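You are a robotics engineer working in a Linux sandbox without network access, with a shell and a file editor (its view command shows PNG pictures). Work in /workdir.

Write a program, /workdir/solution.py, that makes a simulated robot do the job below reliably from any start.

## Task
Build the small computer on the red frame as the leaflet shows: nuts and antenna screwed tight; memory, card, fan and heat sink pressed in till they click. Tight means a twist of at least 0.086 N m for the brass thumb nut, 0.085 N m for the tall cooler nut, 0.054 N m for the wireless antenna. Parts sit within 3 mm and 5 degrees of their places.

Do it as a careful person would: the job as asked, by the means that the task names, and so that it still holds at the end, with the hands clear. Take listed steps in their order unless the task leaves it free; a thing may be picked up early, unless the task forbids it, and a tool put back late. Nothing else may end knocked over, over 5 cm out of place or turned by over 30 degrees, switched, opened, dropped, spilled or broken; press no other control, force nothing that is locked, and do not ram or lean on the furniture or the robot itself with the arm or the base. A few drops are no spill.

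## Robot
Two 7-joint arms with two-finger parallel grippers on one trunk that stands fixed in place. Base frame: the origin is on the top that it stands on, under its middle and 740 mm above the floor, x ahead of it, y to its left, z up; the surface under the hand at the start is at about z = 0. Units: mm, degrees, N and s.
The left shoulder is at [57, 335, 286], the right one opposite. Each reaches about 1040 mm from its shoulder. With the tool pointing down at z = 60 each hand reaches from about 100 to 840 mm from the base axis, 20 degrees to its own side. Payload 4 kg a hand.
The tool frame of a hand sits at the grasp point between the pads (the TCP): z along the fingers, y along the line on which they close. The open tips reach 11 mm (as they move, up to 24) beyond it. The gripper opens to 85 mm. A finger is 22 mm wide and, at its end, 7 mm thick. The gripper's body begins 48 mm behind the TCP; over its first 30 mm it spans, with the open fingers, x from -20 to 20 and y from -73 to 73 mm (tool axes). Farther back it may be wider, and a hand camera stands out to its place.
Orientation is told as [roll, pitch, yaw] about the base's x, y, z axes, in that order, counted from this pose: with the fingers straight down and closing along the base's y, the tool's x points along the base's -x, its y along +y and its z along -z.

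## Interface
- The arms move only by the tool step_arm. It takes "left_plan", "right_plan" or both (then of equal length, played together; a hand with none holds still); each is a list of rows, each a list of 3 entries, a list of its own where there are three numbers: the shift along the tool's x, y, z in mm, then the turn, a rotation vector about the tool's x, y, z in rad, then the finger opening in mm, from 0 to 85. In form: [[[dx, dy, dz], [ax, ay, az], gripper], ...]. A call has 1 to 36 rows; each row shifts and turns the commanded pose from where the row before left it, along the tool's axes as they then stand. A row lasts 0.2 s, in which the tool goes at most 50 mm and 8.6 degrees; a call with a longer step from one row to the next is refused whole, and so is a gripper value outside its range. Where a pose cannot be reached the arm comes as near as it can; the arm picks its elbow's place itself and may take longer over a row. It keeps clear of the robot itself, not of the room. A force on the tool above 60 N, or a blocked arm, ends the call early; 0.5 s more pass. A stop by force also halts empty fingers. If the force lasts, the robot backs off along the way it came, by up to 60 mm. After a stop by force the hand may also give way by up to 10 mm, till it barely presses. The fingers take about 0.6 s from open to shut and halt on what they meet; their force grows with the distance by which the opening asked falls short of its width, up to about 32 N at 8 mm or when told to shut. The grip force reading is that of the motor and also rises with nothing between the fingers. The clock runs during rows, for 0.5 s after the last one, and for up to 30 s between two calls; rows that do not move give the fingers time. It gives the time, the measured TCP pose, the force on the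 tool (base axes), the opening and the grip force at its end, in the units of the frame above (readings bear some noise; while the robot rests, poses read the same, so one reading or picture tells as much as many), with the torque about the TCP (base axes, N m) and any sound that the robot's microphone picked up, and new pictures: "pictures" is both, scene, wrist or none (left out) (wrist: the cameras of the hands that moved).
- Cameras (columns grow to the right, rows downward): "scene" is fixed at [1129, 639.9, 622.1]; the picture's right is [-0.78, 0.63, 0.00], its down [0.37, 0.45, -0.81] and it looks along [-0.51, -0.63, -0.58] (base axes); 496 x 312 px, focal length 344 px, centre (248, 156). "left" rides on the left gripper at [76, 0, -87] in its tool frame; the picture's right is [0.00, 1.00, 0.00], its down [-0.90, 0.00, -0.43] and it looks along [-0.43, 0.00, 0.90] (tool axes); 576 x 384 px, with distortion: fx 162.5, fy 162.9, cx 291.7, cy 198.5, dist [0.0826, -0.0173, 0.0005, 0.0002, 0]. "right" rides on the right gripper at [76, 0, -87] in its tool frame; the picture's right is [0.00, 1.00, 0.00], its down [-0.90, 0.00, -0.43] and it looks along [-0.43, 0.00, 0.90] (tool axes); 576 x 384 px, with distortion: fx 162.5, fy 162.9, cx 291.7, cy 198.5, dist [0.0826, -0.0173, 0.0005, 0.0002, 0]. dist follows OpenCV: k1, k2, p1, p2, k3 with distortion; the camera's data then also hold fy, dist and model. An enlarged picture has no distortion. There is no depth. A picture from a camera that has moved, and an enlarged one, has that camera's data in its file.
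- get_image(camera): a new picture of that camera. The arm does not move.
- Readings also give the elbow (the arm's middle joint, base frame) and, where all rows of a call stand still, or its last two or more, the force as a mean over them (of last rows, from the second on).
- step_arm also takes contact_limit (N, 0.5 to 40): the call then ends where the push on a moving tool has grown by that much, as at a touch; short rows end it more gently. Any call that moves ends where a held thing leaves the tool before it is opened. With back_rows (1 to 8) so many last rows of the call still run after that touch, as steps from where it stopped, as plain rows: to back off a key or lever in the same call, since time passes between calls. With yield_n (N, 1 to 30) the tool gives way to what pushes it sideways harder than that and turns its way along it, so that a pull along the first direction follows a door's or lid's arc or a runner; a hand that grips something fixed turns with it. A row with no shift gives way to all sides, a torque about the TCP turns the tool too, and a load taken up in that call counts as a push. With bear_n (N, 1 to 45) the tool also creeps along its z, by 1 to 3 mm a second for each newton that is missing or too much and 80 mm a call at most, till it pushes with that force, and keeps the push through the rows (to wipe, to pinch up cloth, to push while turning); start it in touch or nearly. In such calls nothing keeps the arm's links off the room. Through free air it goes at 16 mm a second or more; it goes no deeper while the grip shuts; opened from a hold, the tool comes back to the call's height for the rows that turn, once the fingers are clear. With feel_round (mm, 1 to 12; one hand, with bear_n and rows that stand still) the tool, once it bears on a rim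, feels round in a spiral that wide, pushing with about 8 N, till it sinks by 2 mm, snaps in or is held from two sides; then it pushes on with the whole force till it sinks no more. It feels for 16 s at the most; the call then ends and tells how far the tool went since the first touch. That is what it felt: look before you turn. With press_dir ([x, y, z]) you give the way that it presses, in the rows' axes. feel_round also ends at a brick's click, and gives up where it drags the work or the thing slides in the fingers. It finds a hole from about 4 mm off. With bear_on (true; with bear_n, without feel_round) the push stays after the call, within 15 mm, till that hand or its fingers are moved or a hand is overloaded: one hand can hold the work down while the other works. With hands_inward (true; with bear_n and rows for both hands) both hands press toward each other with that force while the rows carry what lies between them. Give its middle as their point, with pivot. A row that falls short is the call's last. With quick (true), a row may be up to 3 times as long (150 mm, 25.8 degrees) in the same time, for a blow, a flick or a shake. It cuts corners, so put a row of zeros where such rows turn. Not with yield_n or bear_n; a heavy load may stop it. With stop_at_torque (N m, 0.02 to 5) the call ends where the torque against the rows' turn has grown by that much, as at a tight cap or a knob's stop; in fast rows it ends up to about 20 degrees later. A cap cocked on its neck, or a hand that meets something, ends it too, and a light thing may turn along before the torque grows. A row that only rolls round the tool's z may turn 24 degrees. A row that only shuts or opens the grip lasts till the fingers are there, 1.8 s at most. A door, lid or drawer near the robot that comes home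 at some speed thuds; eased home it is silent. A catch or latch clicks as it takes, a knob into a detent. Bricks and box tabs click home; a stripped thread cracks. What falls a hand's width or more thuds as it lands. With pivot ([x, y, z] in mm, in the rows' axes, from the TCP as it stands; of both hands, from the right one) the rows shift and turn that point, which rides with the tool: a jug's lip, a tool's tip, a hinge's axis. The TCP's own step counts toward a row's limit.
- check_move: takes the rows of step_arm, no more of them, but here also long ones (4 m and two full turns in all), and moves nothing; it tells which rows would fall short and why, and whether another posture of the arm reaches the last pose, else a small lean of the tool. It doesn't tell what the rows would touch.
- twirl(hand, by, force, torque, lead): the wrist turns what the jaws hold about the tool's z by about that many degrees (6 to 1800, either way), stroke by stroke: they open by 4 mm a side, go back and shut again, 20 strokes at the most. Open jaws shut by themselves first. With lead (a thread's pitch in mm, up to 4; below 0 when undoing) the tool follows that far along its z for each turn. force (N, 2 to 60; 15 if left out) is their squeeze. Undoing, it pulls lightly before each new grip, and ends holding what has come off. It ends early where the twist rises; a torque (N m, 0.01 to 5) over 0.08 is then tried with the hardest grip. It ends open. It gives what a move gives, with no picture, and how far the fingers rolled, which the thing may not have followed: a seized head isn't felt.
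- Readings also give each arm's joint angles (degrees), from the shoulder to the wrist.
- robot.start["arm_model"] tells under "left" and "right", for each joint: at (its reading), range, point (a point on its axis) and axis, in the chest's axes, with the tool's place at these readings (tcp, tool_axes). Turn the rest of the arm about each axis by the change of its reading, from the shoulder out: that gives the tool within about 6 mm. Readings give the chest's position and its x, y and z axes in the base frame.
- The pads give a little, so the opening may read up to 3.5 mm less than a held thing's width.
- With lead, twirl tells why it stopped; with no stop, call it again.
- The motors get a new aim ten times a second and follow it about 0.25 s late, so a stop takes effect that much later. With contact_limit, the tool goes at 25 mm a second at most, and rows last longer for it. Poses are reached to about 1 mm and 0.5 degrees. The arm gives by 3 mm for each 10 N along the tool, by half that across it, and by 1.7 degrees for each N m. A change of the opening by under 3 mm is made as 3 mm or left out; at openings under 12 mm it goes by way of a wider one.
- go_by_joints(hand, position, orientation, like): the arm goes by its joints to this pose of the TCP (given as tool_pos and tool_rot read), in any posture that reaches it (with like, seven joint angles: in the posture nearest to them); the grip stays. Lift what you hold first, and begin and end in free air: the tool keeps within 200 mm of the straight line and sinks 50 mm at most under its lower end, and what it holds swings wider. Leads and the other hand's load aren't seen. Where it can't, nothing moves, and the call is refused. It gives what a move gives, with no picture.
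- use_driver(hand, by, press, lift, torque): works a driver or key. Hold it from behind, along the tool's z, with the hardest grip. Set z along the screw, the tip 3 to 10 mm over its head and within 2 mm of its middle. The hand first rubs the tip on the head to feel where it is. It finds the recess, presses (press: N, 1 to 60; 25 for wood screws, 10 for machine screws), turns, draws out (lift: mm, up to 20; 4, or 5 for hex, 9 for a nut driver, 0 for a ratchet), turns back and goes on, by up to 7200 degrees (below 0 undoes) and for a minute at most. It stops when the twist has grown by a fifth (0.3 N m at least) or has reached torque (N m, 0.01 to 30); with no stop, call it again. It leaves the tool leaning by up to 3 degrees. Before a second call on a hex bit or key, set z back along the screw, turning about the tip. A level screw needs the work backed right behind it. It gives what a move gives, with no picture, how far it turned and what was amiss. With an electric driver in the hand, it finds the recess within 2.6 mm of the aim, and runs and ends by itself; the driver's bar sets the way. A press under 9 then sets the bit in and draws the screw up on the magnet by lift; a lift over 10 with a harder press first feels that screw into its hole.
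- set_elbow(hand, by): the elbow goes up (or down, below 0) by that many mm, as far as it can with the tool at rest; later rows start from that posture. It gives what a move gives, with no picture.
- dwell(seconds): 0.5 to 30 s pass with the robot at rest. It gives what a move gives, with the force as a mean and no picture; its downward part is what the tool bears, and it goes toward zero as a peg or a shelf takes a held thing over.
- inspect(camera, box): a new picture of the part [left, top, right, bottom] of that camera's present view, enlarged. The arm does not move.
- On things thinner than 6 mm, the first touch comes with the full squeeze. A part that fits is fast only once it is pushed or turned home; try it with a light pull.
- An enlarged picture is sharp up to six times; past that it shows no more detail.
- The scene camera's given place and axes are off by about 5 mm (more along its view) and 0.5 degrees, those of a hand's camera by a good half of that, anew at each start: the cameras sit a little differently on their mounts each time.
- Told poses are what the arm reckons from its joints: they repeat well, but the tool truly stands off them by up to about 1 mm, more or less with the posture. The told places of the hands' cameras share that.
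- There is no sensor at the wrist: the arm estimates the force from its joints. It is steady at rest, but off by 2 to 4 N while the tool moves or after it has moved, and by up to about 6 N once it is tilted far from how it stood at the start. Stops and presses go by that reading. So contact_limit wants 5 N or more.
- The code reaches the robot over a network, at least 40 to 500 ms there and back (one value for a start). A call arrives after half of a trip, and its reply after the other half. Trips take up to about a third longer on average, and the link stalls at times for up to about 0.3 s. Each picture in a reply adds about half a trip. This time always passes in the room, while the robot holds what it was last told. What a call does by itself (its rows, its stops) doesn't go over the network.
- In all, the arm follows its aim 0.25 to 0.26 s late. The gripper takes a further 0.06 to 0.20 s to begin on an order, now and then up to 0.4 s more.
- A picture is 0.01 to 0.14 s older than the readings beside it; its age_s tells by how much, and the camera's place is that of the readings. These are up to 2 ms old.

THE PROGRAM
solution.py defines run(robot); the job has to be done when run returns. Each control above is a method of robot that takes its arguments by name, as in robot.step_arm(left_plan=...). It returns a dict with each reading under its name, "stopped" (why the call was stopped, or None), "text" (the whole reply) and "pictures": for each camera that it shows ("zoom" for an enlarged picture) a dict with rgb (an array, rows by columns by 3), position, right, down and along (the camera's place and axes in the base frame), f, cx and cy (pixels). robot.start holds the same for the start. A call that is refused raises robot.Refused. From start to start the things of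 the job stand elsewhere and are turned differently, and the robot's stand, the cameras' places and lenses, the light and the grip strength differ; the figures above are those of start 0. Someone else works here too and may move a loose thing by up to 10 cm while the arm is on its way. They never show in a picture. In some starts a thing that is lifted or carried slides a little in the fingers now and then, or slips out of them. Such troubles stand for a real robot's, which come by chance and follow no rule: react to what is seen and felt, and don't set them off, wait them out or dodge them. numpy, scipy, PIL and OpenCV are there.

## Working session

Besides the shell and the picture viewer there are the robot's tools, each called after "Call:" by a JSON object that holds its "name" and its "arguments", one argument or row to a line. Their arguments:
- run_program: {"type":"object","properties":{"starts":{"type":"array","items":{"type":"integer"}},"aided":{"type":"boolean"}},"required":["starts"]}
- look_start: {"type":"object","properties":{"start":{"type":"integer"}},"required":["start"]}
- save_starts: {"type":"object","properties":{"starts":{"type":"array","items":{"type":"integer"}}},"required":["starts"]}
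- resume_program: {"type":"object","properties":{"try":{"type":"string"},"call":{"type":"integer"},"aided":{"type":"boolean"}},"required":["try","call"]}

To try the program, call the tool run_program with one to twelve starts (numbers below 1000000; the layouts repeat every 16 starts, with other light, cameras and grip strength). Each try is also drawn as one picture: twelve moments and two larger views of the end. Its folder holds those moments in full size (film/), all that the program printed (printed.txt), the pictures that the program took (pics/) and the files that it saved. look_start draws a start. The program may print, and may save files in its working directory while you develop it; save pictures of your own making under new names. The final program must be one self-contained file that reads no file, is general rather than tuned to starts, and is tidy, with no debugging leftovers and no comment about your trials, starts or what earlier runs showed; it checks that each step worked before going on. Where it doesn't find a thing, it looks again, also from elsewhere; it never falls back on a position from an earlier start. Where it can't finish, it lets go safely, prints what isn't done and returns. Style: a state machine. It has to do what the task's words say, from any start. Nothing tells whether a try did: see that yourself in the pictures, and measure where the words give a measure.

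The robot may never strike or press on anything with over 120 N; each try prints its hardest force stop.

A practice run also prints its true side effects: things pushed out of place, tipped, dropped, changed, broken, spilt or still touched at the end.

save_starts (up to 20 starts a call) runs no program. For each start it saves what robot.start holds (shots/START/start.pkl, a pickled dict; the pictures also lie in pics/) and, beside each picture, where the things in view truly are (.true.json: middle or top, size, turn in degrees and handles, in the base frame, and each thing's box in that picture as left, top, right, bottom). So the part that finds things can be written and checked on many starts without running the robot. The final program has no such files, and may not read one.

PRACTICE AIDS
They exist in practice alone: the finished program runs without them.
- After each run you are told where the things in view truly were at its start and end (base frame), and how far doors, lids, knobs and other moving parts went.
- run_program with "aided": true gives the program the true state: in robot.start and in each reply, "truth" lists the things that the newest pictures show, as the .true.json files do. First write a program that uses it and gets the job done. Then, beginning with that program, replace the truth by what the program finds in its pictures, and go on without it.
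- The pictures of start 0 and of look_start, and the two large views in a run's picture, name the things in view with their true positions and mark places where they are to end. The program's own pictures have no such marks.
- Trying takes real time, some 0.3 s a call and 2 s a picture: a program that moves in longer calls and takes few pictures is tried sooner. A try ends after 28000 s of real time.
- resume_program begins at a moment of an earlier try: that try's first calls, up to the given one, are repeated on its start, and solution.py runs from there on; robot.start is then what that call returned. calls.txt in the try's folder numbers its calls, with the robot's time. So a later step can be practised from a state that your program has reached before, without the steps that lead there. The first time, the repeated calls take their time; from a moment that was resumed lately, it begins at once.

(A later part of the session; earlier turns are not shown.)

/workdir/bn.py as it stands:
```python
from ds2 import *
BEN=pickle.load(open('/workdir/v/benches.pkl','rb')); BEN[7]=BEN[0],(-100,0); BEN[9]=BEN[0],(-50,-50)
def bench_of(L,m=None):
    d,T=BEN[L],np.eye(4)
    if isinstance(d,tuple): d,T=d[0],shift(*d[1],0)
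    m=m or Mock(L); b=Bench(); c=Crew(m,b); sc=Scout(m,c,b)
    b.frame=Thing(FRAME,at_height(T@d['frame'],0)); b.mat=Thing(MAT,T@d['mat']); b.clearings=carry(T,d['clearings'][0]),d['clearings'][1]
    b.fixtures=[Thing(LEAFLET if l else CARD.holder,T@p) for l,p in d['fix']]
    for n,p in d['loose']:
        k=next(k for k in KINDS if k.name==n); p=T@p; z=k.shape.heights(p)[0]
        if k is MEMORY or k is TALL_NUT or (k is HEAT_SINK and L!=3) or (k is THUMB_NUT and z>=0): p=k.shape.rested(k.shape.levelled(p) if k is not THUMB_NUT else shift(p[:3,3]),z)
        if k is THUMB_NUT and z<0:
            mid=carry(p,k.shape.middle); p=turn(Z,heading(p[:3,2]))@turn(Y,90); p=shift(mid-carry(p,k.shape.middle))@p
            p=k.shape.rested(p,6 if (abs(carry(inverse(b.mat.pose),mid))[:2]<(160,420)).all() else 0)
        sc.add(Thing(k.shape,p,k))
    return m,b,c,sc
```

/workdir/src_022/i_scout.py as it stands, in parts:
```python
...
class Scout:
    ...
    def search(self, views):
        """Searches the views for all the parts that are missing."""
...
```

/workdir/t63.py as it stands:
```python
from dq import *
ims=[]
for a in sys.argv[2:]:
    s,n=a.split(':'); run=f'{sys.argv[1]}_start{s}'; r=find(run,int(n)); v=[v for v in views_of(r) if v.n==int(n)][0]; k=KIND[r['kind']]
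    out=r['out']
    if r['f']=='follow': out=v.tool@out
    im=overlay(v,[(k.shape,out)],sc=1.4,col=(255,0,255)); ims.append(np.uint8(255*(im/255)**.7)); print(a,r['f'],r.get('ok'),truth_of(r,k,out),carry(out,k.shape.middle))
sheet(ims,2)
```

```bash
cd /workdir && cat src/i_scout.py
```

```text
# --------------------------------------------------------------------------
# Moving over the bench, and keeping what is known of it true.
# --------------------------------------------------------------------------

class Crew:
    """Both arms. One works at a time, while the other waits at its side."""

    CLEARANCE = 18.0    # over what is known to stand there
    BLIND = 140.0       # height of the TCP while something may stand where it isn't known

    def __init__(self, robot, bench):
        self.bench = bench
        self.arms = Arm(robot, 'left'), Arm(robot, 'right')

    def other(self, arm):
        return self.arms[1 - self.arms.index(arm)]

    def nearest(self, point):
        return min(self.arms, key=lambda arm: np.linalg.norm(point - arm.shoulder))

    @staticmethod
    def outline(arm, opening):
        """Points on the hand and on what it holds."""
        groups = hand_skin(float(round(max(opening, arm.opening))), float(round(min(opening, arm.opening))))
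        if arm.load:
            groups += ((carry(arm.load.pose, skin([arm.load.part.shape.bounds], 12)), 6.0),)
        return groups

    def clear_over(self, arm, pose):
        """The pose, raised as far as the open hand needs."""
        room = self.bench.relief().headroom(pose[None], self.outline(arm, 85), 6)[0]
        height = max(pose[2, 3] + max(self.CLEARANCE - room, 0), 0 if self.bench.complete else self.BLIND)
        return arm.within_reach(at_height(pose, height))

    def cross(self, arm, goal, opening=None):
        """Rises as far as is needed, crosses, and comes straight down on the goal."""
        opening = arm.asked if opening is None else opening
        relief, groups = self.bench.relief(*(hand.load.part for hand in self.arms if hand.load)), self.outline(arm, arm.opening if arm.load else opening)
        clearance = self.CLEARANCE + (0.25 * arm.load.part.shape.radius if arm.load else 0)
        for height in np.arange(90 if self.bench.complete else self.BLIND, 480, 20):
            start, end = (arm.within_reach(at_height(pose, height)) if pose[2, 3] < height else pose for pose in (arm.aim, goal))
            path = arm.sweep(start, end)
            if relief.headroom(np.array([start, *path]), groups, 22).min() > clearance:
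                break
        if arm.load and apart(arm.aim, start)[0] > 5:
            arm.go(start, step=30)
        arm.go(start, opening, *path, goal, step=32 if arm.load else 46, rest=1)

    def park(self, arm):
        if apart(arm.pose, arm.rest_pose)[0] > 30:
            self.cross(arm, arm.rest_pose)

    def travel(self, arm, goal, opening=None):
        self.park(self.other(arm))
        self.cross(arm, goal, opening)


class Scout:
    """Finds things with the hands' cameras."""

    FAINT, SURE = 0.3, 0.6          # likeness, from afar
    BORNE_OUT, PLAIN = 0.22, 0.36   # worth, from close by
    STILL_THERE = -0.12             # worth, in a single picture that may show little of a thing

    def __init__(self, robot, crew, bench):
        self.robot, self.crew, self.bench = robot, crew, bench
        self.calibrated, self.misfits, self.rounds = [], 0, 0

    # -- the bench as a whole

    def find_frame(self):
        pictures = self.robot.start['pictures']
        frame = spot_frame([View(pictures['scene'])] + [View(pictures[arm.name]) for arm in self.crew.arms])
        for arm, y in itertools.product(self.crew.arms, (250, 0)):
            if frame is None:
                self.crew.travel(arm, arm.within_reach(arm.posed((600, y * arm.side, 330), -Z, 0)), 85)
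                frame = spot_frame([arm.look([30, 0, 546, 344])])
        if frame is None:
            raise Trouble('the red frame is nowhere to be seen')
        self.bench.frame = Thing(FRAME, frame)

    def calibrate(self, arm):
        frame, views = self.bench.frame, []
        way = (frame.middle - arm.shoulder) * (1, 1, 0)
        middle = (frame.middle - unit(way) * max(np.linalg.norm(way) - 640, 0)) * (1, 1, 0)
        for roll, height, aside, back in ((90, 210, 30, 0), (0, 170, 0, 40), (-80, 140, -10, 10), (140, 150, -50, 50)):
            position = middle + aside * arm.side * np.cross(Z, unit(way)) - back * unit(way) + (height + 10 * self.misfits) * Z
            self.crew.travel(arm, arm.within_reach(arm.posed(position, -Z, (roll - 10 * self.misfits) * arm.side), 715), 85)
            views.append(arm.look_at(frame.corners))
        pad_view = arm.look_at(carry(arm.pose, pads_shape(arm.opening).points), 5)
        starts = scattered(frame.pose, FRAME, (0,), (0,), (0,) if self.calibrated else (0, 180))
        error, pose, support = max((calibrate(start, views, pad_view) for start in starts), key=lambda result: result[2])
        if support < 0.7 - 0.04 * self.misfits:
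            self.misfits += 1
            raise Trouble(f'the {arm.name} camera does not show the frame as expected')
        # Both arms are made to agree on where the frame is, and that it stands on the table.
        if not self.calibrated:
            frame.pose = shift(*pose[:2, 3], 0) @ turn(Z, heading(pose[:3, 0]))
        arm.anchor = arm.bias = frame.middle - carry(pose, FRAME.middle)
        arm.mount_error, arm.tones = error, tone_curves(views)
        self.calibrated.append(arm)

    def overview(self, arm):
        """Pictures of the arm's side of the bench, from other places each time."""
        views = []
        for station in range(5):
            ahead = (-70, -170, -20, -120)[self.rounds % 4] + 65 * (-1) ** (station + self.rounds)
            camera = shift(self.bench.frame.middle * (1, 1, 0) + (ahead, arm.side * (30 + 100 * station + 37 * (self.rounds % 3)), 220))
            pose = arm.within_reach(camera @ turn(Z, 90 * arm.side) @ DOWNWARD @ shift(-55, 0, 0), 715)
            self.crew.travel(arm, self.crew.clear_over(arm, pose), 85)
            views += [arm.look(box) for box in ((90, 60, 330, 220), (254, 60, 494, 220))] + [arm.look((70, 0, 514, 296))]
        return views

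    def find_fixtures(self, views):
        mat, share = find_mat(self.bench.frame.pose, views)
        if share < 0.1:
            raise Trouble('the mat cannot be made out')
        leaflet, score = find_leaflet(mat, views)
        self.bench.mat, self.bench.clearings = Thing(MAT, mat), find_clearings(mat, views)
        if score > self.FAINT:
            self.bench.fixtures.append(Thing(LEAFLET, leaflet))

    def survey(self):
        views = []
        for arm in self.crew.arms:
            if arm not in self.calibrated:
                self.calibrate(arm)
            views += self.overview(arm)
        if not self.bench.mat:
            self.find_fixtures(views[2::3])
        del views[2::3]
        self.search(views)

    def search(self, views):
        """Searches the views for all the parts that are missing."""
        bench, margin = self.bench, 110 + 60 * min(self.rounds, 3)
        region = np.transpose([bench.mat.corners.min(0) - (margin, margin - 80, 0), bench.mat.corners.max(0) + margin - 80])[:2]
        doubtful = {kind: [] for kind in KINDS}
        for kind in KINDS:
            wanted = bench.missing(kind)
            found = self.candidates(kind, views, region, self.rounds > 0) if wanted else []
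            sure = np.inf if self.rounds else max([self.SURE] + [score + 0.06 for _, score in found[wanted:]])
            for pose, score in found:
                (self.add if score > sure else doubtful[kind].append)(Thing(kind.shape, pose, kind))
            if kind is PROCESSOR and not self.rounds:
                self.find_empty_holder(CARD, views, region)
        self.rounds += 1
        for kind, things in doubtful.items():
            for thing in itertools.islice(self.sift(itertools.filterfalse(self.taken, things)), bench.missing(kind)):
                self.add(thing)

    def sift(self, things):
        """Looks closely at things that may be there. Yields each that plainly is, and at last those that seem to be."""
        worths = {}
        for thing in things:
            worth = self.match(thing, self.examine(thing))
            if worth > self.PLAIN and not self.taken(thing):
                yield thing
            elif worth:
                worths[thing] = worth
        yield from itertools.filterfalse(self.taken, sorted(worths, key=worths.get, reverse=True))

    def taken(self, thing):
        """Whether something else is known to be where this thing seems to be."""
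        return any(within(inverse(a.pose)[None], b.core, a.shape.solids, -0.5)[0] for other in self.bench.things(thing)
                   if other.shape is not thing.kind.holder for a, b in ((thing, other), (other, thing)))

    def add(self, thing):
        self.bench.loose.append(thing)
        if thing.kind.holder and thing.pose[2, 2] > 0.96:
            thing.pose = thing.shape.levelled(thing.pose)
            thing.holder = Thing(thing.kind.holder, thing.pose)
            self.bench.fixtures.append(thing.holder)

    def find_empty_holder(self, kind, views, region):
        poses, scores = sweep_views(Likeness(kind.holder, views, self.bench.hiding()), (UPRIGHT,), region, (MAT_TOP,), 2)
        if len(poses) and scores[0] > self.SURE:
            self.bench.fixtures.append(Thing(kind.holder, kind.holder.rested(kind.holder.levelled(poses[0]), MAT_TOP)))

    def candidates(self, kind, views, region, anyhow, *without):
        """The likeliest places of a kind, with their scores: as it stands at the start, or anyhow and on anything."""
        others = self.bench.hiding(*without)
        searches = [(Likeness(kind.shape, views, others), kind.levels + (MAT_TOP / 2,) * (anyhow and min(kind.levels) > MAT_TOP))]
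        if anyhow:
            searches += [(Likeness(kind.shape, views, others, over=level + 10, ground='any'), (level,)) for level in (PLATE_TOP, BOARD_SEAT + 2)]
        stances = kind.stances if anyhow else (UPRIGHT, *(stance for stance in kind.rests if kind.topples and abs(stance[2, 2]) < 0.1))
        lists = []
        for likeness, levels in searches:
            poses, scores = sweep_views(likeness, stances, self.footprint(region) if lists else region, levels, kind.turns or 360)
            lists.append(unlike(kind.shape, zip(poses[scores > self.FAINT], scores)))
        # The scores of one search say little about those of another, so the searches take turns.
        return unlike(kind.shape, filter(None, itertools.chain(*itertools.zip_longest(*lists))))[:8]

    def footprint(self, region):
        """The part of the region that the frame covers."""
        corners = self.bench.frame.corners[:, :2]
        return np.clip(np.transpose([corners.min(0), corners.max(0)]), region[:, :1], region[:, 1:])

    # -- single things

    def examine(self, thing, reach=25.0):
        """Two pictures of a thing and of what is within reach of it, from sides that show it well."""
        arm, rolls = self.crew.nearest(thing.middle), np.arange(-120, 121, 40)
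        height = thing.corners[:, 2].max() + 35 + 0.6 * (thing.shape.radius + reach)
        poses = [arm.within_reach(arm.posed((*thing.middle[:2], height), -Z, roll) @ shift(-10, 0, 0)) for roll in rolls]
        hidden = np.array([self.hidden(thing, carry(tool, arm.MOUNT[:3, 3])) for tool in poses])
        views = []
        for _ in range(2):
            best = np.argmin(hidden + np.abs(rolls - arm.roll) / 1000)
            hidden[np.abs(rolls - rolls[best]) < 70] += 1
            self.crew.travel(arm, self.crew.clear_over(arm, poses[best]), 85)
            views.append(arm.look_at(thing.corners, reach))
        return views

    def tracer(self, thing, views):
        foot, frame = thing.shape.heights(thing.pose)[0], self.bench.frame
        on_frame = frame and within(inverse(frame.pose)[None], thing.middle[None] * (1, 1, 0) + 10 * Z, FRAME.solids[:1], 10)[0]
        return Tracer(thing.shape, views, thing.middle, self.bench.hiding(thing, thing.holder), 30, foot + 4,
                      'any' if on_frame or foot > 10 else 'ground')

    def match(self, thing, views):
        """Brings a thing's pose up to date, if the views show it close to where it was; returns its worth then, else 0."""
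        shape, kind, starts = thing.shape, thing.kind, []
        ways = np.array([turn(Z, yaw) @ over for over in (UPRIGHT, UPSIDE_DOWN) for yaw in range(0, 360 // (kind.turns or 360), 90)])
        if shape.radius < 25:
            starts = [shift(thing.middle) @ turn(Z, yaw) @ stance @ shift(-shape.middle) for yaw in range(0, 360, 20) for stance in kind.stances]
        pose, worth = settle(self.tracer(thing, views), thing.pose, ways, starts, 0.04 if kind.topples else 0.12)
        if worth < self.BORNE_OUT:
            return 0
        others, fine = self.bench.hiding(thing), (0.8, 0.6, 0.5)
        pose = fit(shape, pose, views, shape.step, others, fine)[0]
        if np.abs(carry(pose, shape.landmarks) - carry(shape.levelled(pose), shape.landmarks)).max() < min(0.4 + shape.radius / 50, 1.2):
            pose = fit(shape, shape.levelled(pose), views, shape.step * (1, 1, 1, 0.01, 0.01, 1), others, fine)[0]
        if thing.holder and not thing.examined and pose[2, 2] > 0.99:
            thing.holder.pose = pose
        thing.pose, thing.examined = pose, True
        return worth

    def check_neighbours(self, part):
        """Looks closely at the tall things beside a part, which the hand has to pass."""
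        for thing in self.bench.loose:
            distance = np.linalg.norm((carry(thing.pose, thing.shape.points) - part.middle)[:, :2], axis=1).min()
            if not thing.examined and distance < 75 and thing.corners[:, 2].max() > part.middle[2] + 35:
                self.match(thing, self.examine(thing))

    def locate(self, thing):
        """Looks at a loose thing closely, and round about if it is gone; returns it as it now lies, or None."""
        if self.match(thing, self.examine(thing)):
            return thing
        views = self.examine(thing, 125)
        self.bench.loose.remove(thing)
        found = self.candidates(thing.kind, views, thing.middle[:2, None] + (-125, 125), True, thing.holder)
        thing = next(self.sift(replace(thing, pose=pose, examined=True) for pose, _ in found), None)
        self.bench.loose += [thing] * bool(thing)
        return thing

    def hidden(self, thing, eye):
        """The share of a thing that others hide from this place."""
        points = thing.middle + 0.8 * (thing.corners - thing.middle)
        return np.any([piercing(pose, shape.solids, points, eye) for shape, pose in self.bench.hiding(thing, thing.holder)], 0).mean()

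    def confirm(self, thing, view, freedom=(1, 1, 0.05, 0.02, 0.02, 1), most=4, axes=np.eye(4)):
        """Corrects a thing's pose by so much at most, for the hand that took the picture; tells whether it is still there.

        The freedom tells how readily it shifts along the axes and turns about them.
        """
        hidden = self.hidden(thing, view.eye)
        if hidden > 0.6:
            return True
        shape, tracer = thing.shape, self.tracer(thing, [view])
        sigma = shape.step * freedom
        trials = axes @ round_about(shape, inverse(axes) @ thing.pose[None], 30 * most, 8 * sigma)
        trials = tracer.pulled(trials, 2 * sigma, (3, 2, 1.4, 1, 0.6), axes)
        moved = np.linalg.norm(carry(trials, shape.landmarks) - carry(thing.pose, shape.landmarks), axis=2).max(1)
        worths = tracer.worth(trials) - 0.04 * np.minimum(moved, 5)
        if worths.max() < self.STILL_THERE or moved[worths.argmax()] > most:
            return hidden > 0.3
        thing.pose = fit(shape, trials[worths.argmax()], [view], sigma, self.bench.hiding(thing), (0.8, 0.6, 0.5), axes)[0]
        return True

    # -- what is in a hand, and where it goes

    def follow(self, load, view):
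        """Notes how the held part has slid in the fingers since its first picture. It is likeliest to slide down, or not at
        all, and hardly turns unless it has met something."""
        shape, before = load.part.shape, view.tool @ load.pose
        if load.marks is None:
            load.marks = marks_on(shape, before, view, self.bench.hiding(load.part))
            return
        tracker = Tracker(shape, view, carry(before, shape.middle), load.marks)
        across, pads = view.tool[:3, 1], carry(view.tool, (tip_reach(load.grip.widths[0]) - 8) * Z)
        pads = axes_pose(pads, across, across[2] * across - Z + 0.2 * view.tool[:3, 2])
        slides = itertools.product((-6, -3, 0, 3, 6), np.arange(-6, 13, 1.5), shape.step[4] * np.arange(-9, 10, 3))
        trials = pads @ np.array([shift(x, 0, z) @ turn(Y, angle) for x, z, angle in slides]) @ inverse(pads) @ before
        trials = tracker.pulled(trials, shape.step * (0.1, 0.05, 1, 0.01, 0.5, 0.01), (1.6, 1.2, 0.8, 0.6, 0.4), pads)
        slides = np.abs([gap(np.eye(4), move) for move in inverse(pads) @ trials @ inverse(before) @ pads]) / shape.step
        doubts = slides @ (0.06, 0, 0.01, 0, 0.03 if load.misses else 0.07, 0) + 0.06 * np.minimum(np.linalg.norm(slides, axis=1), 2)
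        worths = tracker.evidence(trials) - doubts
        if worths.max() > 0:
            load.pose = inverse(view.tool) @ trials[worths.argmax()]
        load.part.pose = view.tool @ load.pose

    def align(self, views, point, host):
        """Brings the pose of the frame, with all that is on it, up to date near a point; tells whether the views bear it out."""
        bench, near = self.bench, np.arange(-5, 5.1, 0.5)
        bases = [bench.frame, *bench.mounted[:1]]
        steps = np.array(list(itertools.product(near, near, (0,), (0,), (0,), (-1.2, -0.6, 0, 0.6, 1.2))), float)
        changes, worths = jolted(np.tile(np.eye(4), (len(steps), 1, 1)), steps, point), 0
        for view in views:
            marks = np.hstack([visible_edges(thing.shape, thing.pose, view, bench.hiding(thing)) @ thing.pose[:3, :3].T
                               + [[thing.pose[:3, 3]], [0 * Z]] for thing in bases])
            tracker = Tracker(FRAME, view, point, np.float32(marks[:, ::1 + marks.shape[1] // 500]))
            worths += np.concatenate([tracker.evidence(part) for part in np.array_split(changes, 8)]) / len(views)
        best = np.argmax(worths - 0.015 * np.linalg.norm(steps, axis=1))

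        def change(x):
            return nudged(shift(point), x) @ shift(-point) @ changes[best]

        sightings = [Sighting(thing.shape, view, lambda x, thing=thing, view=view: (change(x) @ thing.pose, view.pose), bench.hiding(thing))
                     for thing in bases for view in views]
        x, support = adjust(sightings, (0.7, 0.7, 0.4, 0.002, 0.002, 0.2), (0.9, 0.7, 0.5))
        if support < 0.45:
            return False
        bench.move_frame(change(x))
        if host not in bases:
            host.pose = fit(host.shape, host.pose, views, (0.5, 0.5, 0.02, 0.002, 0.002, 0.7), bench.hiding(host), (1, 0.7, 0.5))[0]
        return True

    def check_frame(self, arm):
        """Looks at the whole frame, and searches for it if it has been moved."""
        frame, near = self.bench.frame, range(-110, 111, 10)
        self.crew.travel(arm, arm.within_reach(arm.posed(frame.middle + (-30, 0, 210), -Z, 90 * arm.side), 715))
        views = [arm.look_at(frame.corners, 70)]
        if not self.align(views, frame.middle, frame):
            poses = scattered(frame.pose, FRAME, near, near, range(-20, 21, 5))
            self.bench.move_frame(likeliest(Likeness(FRAME, views), poses, (6, 6, 0, 0, 0, 2), 7)[0] @ inverse(frame.pose))
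            if not self.align(views, frame.middle, frame):
                raise Trouble('the frame cannot be made out')
```

```bash
cd /workdir && export OMP_NUM_THREADS=1 && grep -h "CONFIRM" -B3 runs/022_start*/log.txt | grep -c CONFIRM; python3 - <<'E'
import re,glob
for f in sorted(glob.glob('runs/022_start*/log.txt')):
    cur=''
    for l in open(f):
        if l.startswith('=='): cur=l.split(' t')[0][3:]
        m=re.search(r'CONFIRM (\w+) pic (\d+) moved \[([^\]]*)\] err \[([^\]]*)\]',l)
        if m:
            mv=[float(x) for x in m[3].split()]; e=[float(x) for x in m[4].split()]
            if max(map(abs,e))>1.9 or m[1]=='False': print(f[14:16],cur,l.strip()[:150])
E
python3 t63.py 022 85:66 85:68 88:71 93:63
```

```text
218
85 pick brass CONFIRM True pic 66 moved [ 1.1  2.7  0.7  0.  -0.4 -0.8] err [0.4 3.3] foot +2.1 yaw +0.0 tilt 90/90
91 pick graphics card CONFIRM True pic 155 moved [ 1.1  0.7  0.3  0.  -0.   0.2] err [0.8 2.3] foot -3.3 yaw -14.9 tilt 87/90
91 pass_on graphics card CONFIRM True pic 158 moved [-0.5  1.   0.1  0.2 -0.6  0.5] err [-1.6 -2.1] foot +5.1 yaw -22.3 tilt 52/54
95 pick brass CONFIRM True pic 50 moved [ 0.6 -0.6  0.7  0.  -0.4  0.8] err [-0.4 -2.3] foot +3.1 yaw +0.0 tilt 90/90
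95 pick brass CONFIRM True pic 59 moved [ 0.  -0.3  0.   0.1 -0.  16.5] err [-0.3 -2.1] foot +0.3 yaw +0.0 tilt 0/0
95 pick cooler CONFIRM False pic 82 moved [0. 0. 0. 0. 0. 0.] err [-46.7 -76.7] foot -0.0 yaw -21.1 tilt 0/0
95 pass_on graphics card CONFIRM True pic 151 moved [-1.   1.  -0.5  0.2  0.2  0.4] err [-2.6  0. ] foot +6.2 yaw +15.8 tilt 49/50
85:66 confirm True {'name': 'brass thumb nut', 'centre': [621.0, 198.0, 13.0], 'size': [15.0, 15.0, 16.0], 'yaw': 0.0, 'tilt': 90, 'foot_top_z': [3.0, 23.0]} [621.42 201.3   12.3 ]
85:68 follow None {'name': 'brass thumb nut', 'centre': [759.0, 12.0, 76.0], 'size': [15.0, 15.0, 16.0], 'yaw': 22.0, 'tilt': 1, 'foot_top_z': [68.0, 84.0]} [759.38  10.33  73.52]
88:71 follow None {'name': 'brass thumb nut', 'centre': [761.0, 10.0, 73.0], 'size': [15.0, 15.0, 16.0], 'yaw': 38.0, 'tilt': 3, 'foot_top_z': [64.0, 81.0]} [761.06   9.77  77.27]
93:63 follow None {'name': 'brass thumb nut', 'centre': [611.0, -138.0, 70.0], 'size': [15.0, 15.0, 16.0], 'yaw': -67.0, 'tilt': 1, 'foot_top_z': [62.0, 79.0]} [ 610.85 -139.44   72.25]
```

View /workdir/v/a.png

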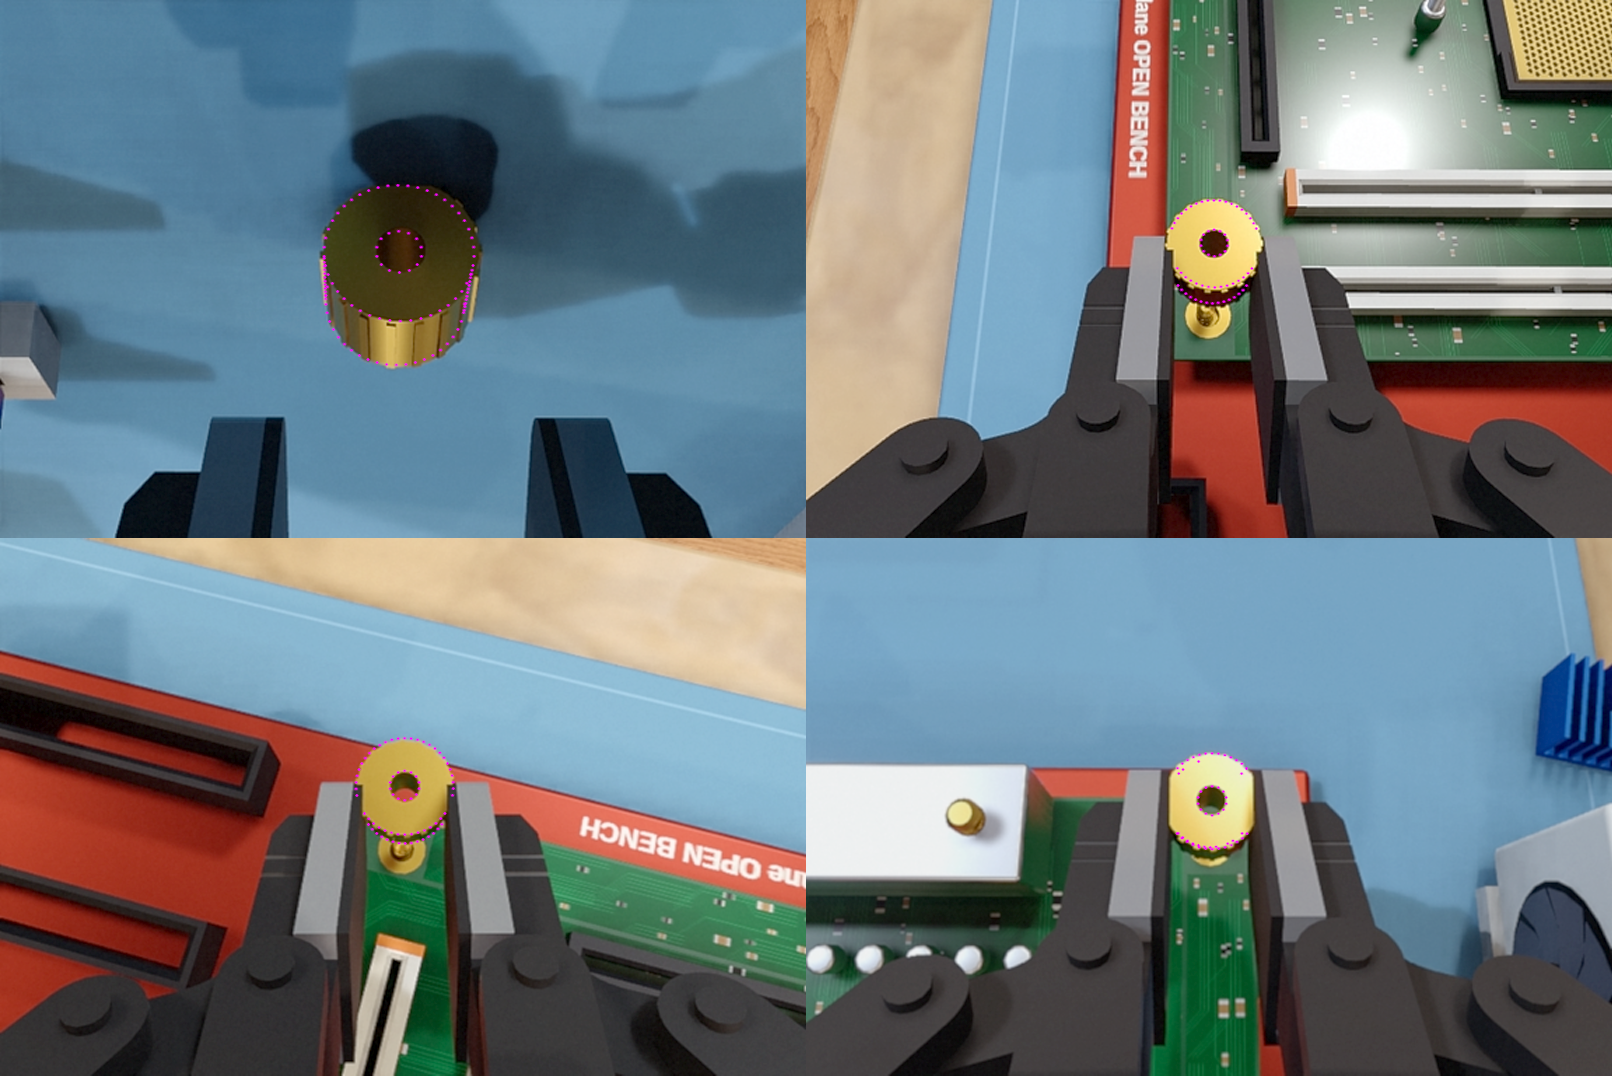

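```bash
cd /workdir && for f in runs/0{17,18,20,22}_start*/log.txt; do grep -n "set_back.*slipped" $f | cut -d: -f1 | while read n; do echo "${f:5:11} $(sed -n "${n}p" $f | cut -c12-32)"; sed -n "$((n-5)),$((n-1))p" $f | grep "^#" | tail -2 | sed -E 's/J7 [-0-9.]*//; s/ F \[[^]]*\]//; s/step_ //' | cut -c1-170; done; done; cat t65.py; sed -n 1,60p mock.py
```

```text
017_start35  processor t281 real 
#162 t280 l 4 {'contact_limit': 22} [780.4, 371.4, 60.5] [-0.1, 4.9, 90.1] w 34.7  
#163 t281 l 15  [778.2, 363.0, 109.8] [-1.4, 4.9, 90.0] w 0.0  stopped in row 3 (left hand): the held thing left the tool
017_start41  processor t176 real 
#99 t174 inspect left [187, 155, 392, 292]
#100 t176 l 4 {'contact_limit': 7} [611.3, -118.0, 58.5] [0.0, 1.9, 89.8] w 0.0  stops so far: 1, the hardest at 60 N | stopped in row 4 (left hand): the force on the too
018_start50  motherboard t156 rea
#79 t153 r 8  [661.3, -284.9, 120.8] [13.1, 3.4, -178.2] w 25.3  stops so far: 1 | stopped in row 8 (right hand): the arm was blocked
#80 t156 r 18  [633.0, -174.0, 180.9] [5.1, -4.0, -122.3] w 0.0  stops so far: 1 | stopped in row 9 (right hand): the held thing left the tool
018_start53  processor t648 real 
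#239 t646 inspect left [182, 146, 401, 292]
#240 t648 l 2  [660.5, -68.4, 62.0] [-0.2, 4.5, 89.7] w 0.0  stopped in row 2 (left hand): the held thing left the tool
018_start53  processor t723 real 
#284 t721 inspect right [187, 154, 395, 293]
#285 t723 r 2  [659.9, -69.9, 61.5] [-0.1, 0.5, -90.1] w 0.0  stopped in row 2 (right hand): the held thing left the tool
018_start54  tall cooler nut t761
#263 t759 r 4 {'contact_limit': 22} [484.8, -4.6, 71.4] [-0.3, 0.1, -158.0] w 14.1  
#264 t761 r 15  [526.8, -33.8, 129.5] [-0.2, -0.3, -179.1] w 0.0  stopped in row 6 (right hand): the held thing left the tool
018_start59  processor t666 real 
#230 t662 r 4 {'contact_limit': 22} [559.2, -205.8, 50.8] [0.1, 0.0, -135.5] w 35.0  
#231 t666 r 12  [660.7, -68.5, 88.4] [-0.3, 0.1, -90.2] w 0.0  stopped in row 12 (right hand): the held thing left the tool
018_start59  processor t685 real 
#244 t684 r 4 {'contact_limit': 22} [657.1, -51.8, 76.0] [0.1, 0.0, -97.8] w 35.3  
#245 t685 r 4  [660.5, -70.1, 88.5] [-0.1, 0.1, -89.7] w 0.0  stopped in row 4 (right hand): the held thing left the tool
018_start61  brass thumb nut t320
#167 t320 r 24  [625.6, -96.5, 163.5] [-0.7, 0.9, 177.5] w 0.0  heard: thud | stopped in row 9 (right hand): the held thing left the tool
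018_start61  tall cooler nut t825
#389 t823 l 4 {'contact_limit': 22} [538.9, 49.7, 74.5] [0.0, 9.9, 57.6] w 14.1  
#390 t825 l 18  [584.5, 21.1, 149.5] [0.8, 7.8, 83.6] w 0.0  heard: thud | stopped in row 7 (left hand): the held thing left the tool
020_start67  processor t735 real 
#257 t731 l 2  [780.1, 371.6, 109.5] [-2.1, 5.1, 89.7] w 34.6  
#258 t735 l 25  [705.8, 101.0, 110.2] [-0.9, 5.2, 90.5] w 0.0  stopped in row 15 (left hand): the held thing left the tool
020_start67  power supply t2152 r
#834 t2150 l 5  [676.9, 391.0, 199.0] [0.3, -0.1, 108.8] w 53.9  
#835 t2152 l 20  [655.4, 192.3, 199.7] [-0.3, 0.1, 154.0] w 0.0  heard: thud | stopped in row 11 (left hand): the held thing left the tool
020_start68  processor t640 real 
#231 t635 l 2  [680.1, 370.3, 109.9] [0.3, -0.1, 90.4] w 34.8  
#232 t640 l 25  [561.7, -70.9, 87.7] [-0.2, -0.5, 89.9] w 0.0  stopped in row 25 (left hand): the held thing left the tool
020_start69  processor t654 real 
#260 t650 l 3  [620.2, 281.3, 130.7] [0.1, 4.9, 89.9] w 34.8  
#261 t654 l 20  [661.5, -67.7, 87.7] [-0.2, 4.7, 90.0] w 0.0  stopped in row 20 (left hand): the held thing left the tool
020_start72  power supply t2067 r
#870 t2064 inspect left [163, 140, 430, 318]
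#871 t2067 l 4 {'contact_limit': 22} [679.9, 329.0, 69.8] [0.5, 0.2, -113.2] w 0.0  stopped in row 4 (left hand): the held thing left the tool
020_start73  processor t646 real 
#245 t644 inspect left [224, 179, 354, 266]
#246 t646 l 4 {'contact_limit': 22} [730.3, 321.8, 59.6] [0.1, 5.2, 90.2] w 0.0  stopped in row 4 (left hand): the held thing left the tool
020_start74  motherboard t154 rea
#73 t151 r 2  [625.6, -419.1, 129.9] [0.0, -0.3, 179.9] w 22.0  
#74 t154 r 15  [584.5, -188.8, 103.0] [-0.2, 0.0, 179.9] w 0.0  stopped in row 15 (right hand): the held thing left the tool
020_start74  processor t701 real 
#234 t698 l 2  [679.4, 320.0, 109.3] [0.0, 0.1, 89.9] w 34.8  
#235 t701 l 25  [625.1, 124.6, 109.5] [-0.1, 0.0, 88.9] w 0.0  stopped in row 11 (left hand): the held thing left the tool
020_start77  brass thumb nut t195
#109 t194 inspect left [245, 192, 341, 256]
#110 t195 l 4 {'contact_limit': 22} [487.8, 316.2, 48.9] [-0.2, 0.2, 175.1] w 0.0  stopped in row 4 (left hand): the held thing left the tool
020_start78  processor t646 real 
#243 t644 l 4 {'contact_limit': 22} [620.3, 294.7, 50.0] [0.0, 4.9, 90.2] w 34.9  
#244 t646 l 3  [620.0, 294.6, 127.8] [-0.1, 4.9, 90.2] w 0.0  stopped in row 3 (left hand): the held thing left the tool
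022_start81  memory module t1342 
#441 t1340 l 4 {'contact_limit': 22} [685.5, 275.6, 76.0] [0.1, -0.2, -179.3] w 6.7  
#442 t1342 l 4  [685.3, 275.1, 164.0] [0.1, -0.1, -179.3] w 0.0  stopped in row 4 (left hand): the held thing left the tool
022_start88  drive t1770 real 287
#580 t1767 l 2  [534.9, 305.3, 169.9] [0.0, 5.0, 179.9] w 70.0  
#581 t1770 l 17  [649.0, 168.7, 170.8] [-0.1, 5.0, 178.7] w 0.0  stopped in row 10 (left hand): the held thing left the tool
022_start89  brass thumb nut t207
#104 t206 l 4 {'contact_limit': 22} [669.3, 325.4, 54.6] [0.2, 4.8, -121.9] w 14.8  
#105 t207 l 2  [669.3, 325.2, 110.5] [0.4, 4.9, -121.9] w 0.0  stopped in row 2 (left hand): the held thing left the tool
022_start93  brass thumb nut t383
#161 t380 r 2  [615.2, -130.6, 130.7] [0.3, 0.0, -110.2] w 14.9  
#162 t383 r 14  [610.2, -141.3, 118.1] [0.0, 0.0, -179.4] w 0.0  stopped in row 12 (right hand): the held thing left the tool
022_start93  heat sink t778 real 
#245 t774 r 3  [512.7, -174.4, 130.0] [0.1, -0.1, -102.8] w 21.9  
#246 t778 r 15  [560.2, -223.5, 83.0] [0.0, 0.1, -179.9] w 0.0  heard: thud | stopped in row 13 (right hand): the held thing left the tool
022_start93  antenna t1567 real 2
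#503 t1565 l 3  [595.2, 373.3, 148.7] [-0.2, 10.1, -99.6] w 11.9  
#504 t1567 l 27  [601.5, 310.1, 149.0] [-1.6, 8.2, -115.7] w 0.0  heard: thud | stopped in row 5 (left hand): the held thing left the tool
from bn import *
import collections
def route(b,c,part,step):
    txt=''
    for _ in range(5):
        P=Planner(b,c,part,step); arm,part.pose,g,_=P.pick(); lean=lambda p:angle_between((p@g.poses[0])[:3,2],-Z)
        txt+='%s%.0f/w%.0f'%(arm.name[0].upper(),lean(part.pose),g.widths[0]); leg=P.next_leg(arm,g)
        for _ in range(2):
            if leg.end=='pass': arm,g=c.other(arm),leg.grip; txt+='>pass'; leg=P.next_leg(arm,g)
        txt+='>%s%.0f '%(leg.end[0],lean(leg.pose))
        if leg.end=='seat': return txt
        part.pose=leg.pose
    raise Trouble('loop '+txt)
def dropped(b,part,step,stance,rng):
    sh=part.shape; R=b.relief(part); start=part.middle; seat=b.seat(step)[:3,3]
    for _ in range(300):
        p=start+(seat-start)*(rng.uniform(0,.3) if rng.random()<.6 else rng.uniform(.3,1.05))+rng.normal(0,25,3)
        T=turn(Z,rng.uniform(0,360))@stance; T=sh.rested(shift(p-carry(T,sh.middle))@T,0)
        pts=carry(T,sh.points); h=R.heights(pts); lift=(h-pts[:,2]).max(); T=raised(T,lift); touch=pts[(pts[:,2]+lift-h)<1.0]
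        if len(touch)>3 and lift<45 and np.linalg.norm(touch[:,:2].mean(0)-carry(T,sh.middle)[:2])<.35*sh.radius: return T
if __name__=='__main__':
  rng=np.random.default_rng(int(sys.argv[1])); tally=collections.defaultdict(list)
  for L in [int(a) for a in sys.argv[2:]]:
    m,b,c,sc=bench_of(L)
    for step in STEPS:
        part=next(t for t in b.loose if t.kind is step.kind); home=part.pose; k=step.kind
        for i,stance in enumerate(k.stances):
            if k is MOTHERBOARD and i>0: continue
            if k in (MEMORY,DRIVE,CARD,PROCESSOR) and np.ptp(carry(stance,box_corners(k.shape.bounds))[:,2])>20: continue
            if k in (ANTENNA,) and i<2: continue
            part.pose=home; T=dropped(b,part,step,stance,rng)
            if T is None: continue
            part.pose=T; t0=time.process_time()
            try: route(b,c,part,step); ok=1
            except Trouble as e: ok=0; print(L,k.name,i,carry(T,k.shape.middle).round(),'foot %.0f'%k.shape.heights(T)[0],'moved'*(part.pose is not T),e,flush=True)
            tally[k.name,i].append((ok,time.process_time()-t0))
        b.loose.remove(part); part.pose=b.seat(step); b.mounted.append(part)
  print('; '.join(f'{n.split()[-1]}{i} {sum(o for o,_ in v)}/{len(v)} {max(t for _,t in v):.0f}s' for (n,i),v in tally.items()))
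"""A kinematic stand-in for the robot, to catch errors before a real try."""
from ds import *
class Mock:
    class Refused(Exception): pass
    def __init__(s,k):
        s.start=pickle.load(open(f'/workdir/shots/{k%16}/start.pkl','rb')); s.arms={n:Arm(s,n) for n in('left','right')}
        s.pose={n:a.pose for n,a in s.arms.items()}; s.w=dict(left=85,right=85); s.t=0; s.j={n:a.roll for n,a in s.arms.items()}; s.calls=0
    def reply(s):
        r=dict(time=s.t,text='',stopped=None,pictures={}); s.calls+=1
        for n,T in s.pose.items():
            r[n+'_tool_pos']=T[:3,3].tolist(); r[n+'_tool_rot']=Rotation.from_matrix(T[:3,:3]@DOWNWARD[:3,:3]).as_euler('xyz',degrees=True).tolist()
            r[n+'_grip_width']=s.w[n]; r[n+'_force']=[0,0,0]; r[n+'_joint angles']=[0]*6+[s.j[n]*s.arms[n].side]
        return r
    def step_arm(s,**k):
        for n in s.pose:
            rows=k.get(n+'_plan')
            if rows is None: continue
            assert 1<=len(rows)<=36
            for d,a,g in rows:
                assert np.linalg.norm(d)<=50 and 0<=g<=85 and (np.degrees(np.linalg.norm(a))<=8.6 or (abs(a[0])+abs(a[1])==0 and np.degrees(abs(a[2]))<=24)),(d,a,g)
                s.pose[n]=s.pose[n]@shift(d)@turn(np.degrees(a)); s.w[n]=g; s.t+=.2
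                st,tw,be,ro=s.arms[n].posture(s.pose[n]); s.j[n]+=wrapped(ro-s.j[n])
                if st>735 or st<250 or abs(s.j[n])>170 or be<12 or be>120: print('  LIMIT',n,s.pose[n][:3,3].round(),np.round([st,tw,be,s.j[n]]))
        s.t+=.8; return s.reply()
    def go_by_joints(s,hand,position,orientation,like):
        T=shift(position); T[:3,:3]=Rotation.from_euler('xyz',orientation,degrees=True).as_matrix()@DOWNWARD[:3,:3]; s.pose[hand]=T; s.j[hand]=s.arms[hand].posture(T)[3]; return s.reply()
    def inspect(s,camera,box):
        assert 0<=box[0]<box[2]<=576 and 0<=box[1]<box[3]<=384,box
        c=s.pose[camera]@Arm.MOUNT; r=s.reply()
        r['pictures']['zoom']=dict(rgb=np.zeros((384,576,3),np.uint8),f=300,cx=288,cy=192,position=c[:3,3],down=c[:3,1],along=c[:3,2]); return r
```

```bash
cd /workdir && sed -n 1,140p src/a_geom.py && grep -n "^def \|^class \|    def " src/a_geom.py | sed -n 18,60p && cat bn.py && cat ed.py
```

```text
"""Builds the small computer on the red frame, in the order of the leaflet."""
import itertools
import re
from dataclasses import dataclass, field, replace
from functools import cached_property, lru_cache, partial

import cv2
import numpy as np
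from scipy.spatial.transform import Rotation

cv2.setNumThreads(1)

# --------------------------------------------------------------------------
# Geometry. Poses are 4 x 4 matrices; lengths are in mm, angles in degrees.
# --------------------------------------------------------------------------

X, Y, Z = np.eye(3)
DOWNWARD = np.diag([-1.0, 1.0, -1.0, 1.0])


def shift(x, y=None, z=None):
    pose = np.eye(4)
    pose[:3, 3] = x if y is None else (x, y, z)
    return pose


def turn(axis, degrees=1.0):
    pose = np.eye(4)
    pose[:3, :3] = cv2.Rodrigues(np.radians(degrees) * np.asarray(axis, float))[0]
    return pose


def inverse(pose):
    return np.linalg.inv(pose)


def carry(pose, points):
    """The points as one pose, or each of many, places them."""
    origin = pose[..., :3, 3]
    return np.asarray(points, float) @ pose[..., :3, :3].swapaxes(-1, -2) + (origin[..., None, :] if np.ndim(points) > 1 else origin)


def dot(a, b):
    return (a * b).sum(-1)


def unit(vectors):
    vectors = np.asarray(vectors, float)
    return vectors / np.maximum(np.linalg.norm(vectors, axis=-1, keepdims=True), 1e-9)


def nudged(pose, step):
    """The pose shifted by step[:3] and turned about its own origin by step[3:], in base axes."""
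    out = turn(step[3:6]) @ pose
    out[:3, 3] = pose[:3, 3] + step[:3]
    return out


def gap(start, end):
    """The step that takes one pose to another, as nudged() reads it."""
    spin = Rotation.from_matrix(end[:3, :3] @ start[:3, :3].T).as_rotvec(degrees=True)
    return np.concatenate([end[:3, 3] - start[:3, 3], spin])


def apart(a, b):
    """Distance and angle between two poses."""
    step = gap(a, b)
    return np.linalg.norm(step[:3]), np.linalg.norm(step[3:])


def angle_between(a, b):
    return np.degrees(np.arccos(np.clip(dot(unit(a), unit(b)), -1, 1)))


def angle_about(axis, a, b):
    """The turn about the axis that takes a to b, both being square to it."""
    return np.degrees(np.arctan2(dot(np.cross(a, b), axis), dot(a, b)))


def heading(vector):
    return np.degrees(np.arctan2(vector[1], vector[0]))


def wrapped(degrees):
    return (degrees + 180) % 360 - 180


def axes_pose(origin, y_axis, z_axis):
    """The pose with this z axis and, as nearly as possible, this y axis."""
    z_axis = unit(z_axis)
    x_axis = unit(np.cross(y_axis, z_axis))
    pose = shift(origin)
    pose[:3, :3] = np.column_stack([x_axis, np.cross(z_axis, x_axis), z_axis])
    return pose


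def raised(pose, height):
    return shift(0, 0, height) @ pose


def at_height(pose, z):
    return raised(pose, z - pose[2, 3])


def box_corners(box):
    return np.array(list(itertools.product(*np.transpose(box))))


def skin(boxes, pitch):
    """Points on the faces of the boxes, no farther apart than the pitch."""
    points = []
    for low, high in boxes:
        grid = np.array(list(itertools.product(*(np.linspace(a, b, 1 + int(np.ceil((b - a) / pitch))) for a, b in zip(low, high)))))
        points.append(grid[((grid == low) | (grid == high)).any(1)])
    return np.vstack(points)


def within(poses, points, boxes, margin=0.0):
    """For each pose, whether it puts one of the points into one of the boxes."""
    hit = np.zeros(len(poses), bool)
    for first in range(0, len(poses), 200):
        placed = carry(poses[first:first + 200], points)
        for low, high in boxes:
            hit[first:first + 200] |= ((placed > low - margin) & (placed < high + margin)).all(-1).any(-1)
    return hit


def entries(boxes, starts, ends, margin):
    """For each line from a start to an end, the share of the way at which it first meets one of the boxes; infinite if never."""
    ways = np.where(np.abs(ends - starts) < 1e-9, 1e-9, ends - starts)[:, None]
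    starts = np.atleast_2d(starts)[:, None]
    a, b = (boxes[:, 0] + margin - starts) / ways, (boxes[:, 1] - margin - starts) / ways
    enter, leave = np.minimum(a, b).max(2), np.maximum(a, b).min(2)
    return np.where((enter < leave) & (leave > 0), enter, np.inf).min(1)


def piercing(pose, boxes, points, eye, margin=0.2):
    """Which lines of sight from the points to the eye pass through one of the boxes (given in pose's frame)."""
    if not len(boxes):
        return np.zeros(len(points), bool)
109:def skin(boxes, pitch):
118:def within(poses, points, boxes, margin=0.0):
128:def entries(boxes, starts, ends, margin):
137:def piercing(pose, boxes, points, eye, margin=0.2):
148:class Shape:
151:    def __init__(self, spacing=2.0):
158:    def _edge(self, points, tangents):
162:    def line(self, a, b):
168:    def outline(self, corners):
172:    def square(self, xs, ys, z):
175:    def panel(self, axis, level, across, zs):
179:    def ring(self, centre, radius, across=(X, Y)):
185:    def paint(self, tint, xs, ys, zs, pitch=None):
191:    def dab(self, tint, spots):
195:    def solid(self, xs, ys, zs):
198:    def box(self, xs, ys, zs, tint=None, foot=True):
211:    def well(self, xs, ys, zs, inner_xs, inner_ys, tint=None):
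222:    def rod(self, x, y, zs, radius, tint=None, rims=(0, 1)):
235:    def edges(self, eye):
250:    def bounds(self):
254:    def middle(self):
258:    def palette(self):
262:    def radius(self):
266:    def step(self):
271:    def landmarks(self):
276:    def corners(self):
279:    def heights(self, pose):
284:    def rested(self, pose, level):
287:    def levelled(self, pose):
294:def span(middle, size):
298:def circle(radius, z, count):
from ds2 import *
BEN=pickle.load(open('/workdir/v/benches.pkl','rb')); BEN[7]=BEN[0],(-100,0); BEN[9]=BEN[0],(-50,-50)
def bench_of(L,m=None):
    d,T=BEN[L],np.eye(4)
    if isinstance(d,tuple): d,T=d[0],shift(*d[1],0)
    m=m or Mock(L); b=Bench(); c=Crew(m,b); sc=Scout(m,c,b)
    b.frame=Thing(FRAME,at_height(T@d['frame'],0)); b.mat=Thing(MAT,T@d['mat']); b.clearings=carry(T,d['clearings'][0]),d['clearings'][1]
    b.fixtures=[Thing(LEAFLET if l else CARD.holder,T@p) for l,p in d['fix']]
    for n,p in d['loose']:
        k=next(k for k in KINDS if k.name==n); p=T@p; z=k.shape.heights(p)[0]
        if k is MEMORY or k is TALL_NUT or (k is HEAT_SINK and L!=3) or (k is THUMB_NUT and z>=0): p=k.shape.rested(k.shape.levelled(p) if k is not THUMB_NUT else shift(p[:3,3]),z)
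        if k is THUMB_NUT and z<0:
            mid=carry(p,k.shape.middle); p=turn(Z,heading(p[:3,2]))@turn(Y,90); p=shift(mid-carry(p,k.shape.middle))@p
            p=k.shape.rested(p,6 if (abs(carry(inverse(b.mat.pose),mid))[:2]<(160,420)).all() else 0)
        sc.add(Thing(k.shape,p,k))
    return m,b,c,sc
def sub(f,a,b):
    f='/workdir/src/'+f if not f.startswith('/') else f
    s=open(f).read(); assert s.count(a)==1,(f,a,s.count(a)); open(f,'w').write(s.replace(a,b))
def between(f,a,b,new):
    f='/workdir/src/'+f if not f.startswith('/') else f
    s=open(f).read(); assert s.count(a)==1,(a,s.count(a)); i=s.index(a); j=s.index(b,i+1) if b else len(s); open(f,'w').write(s[:i]+new+s[j:])
```

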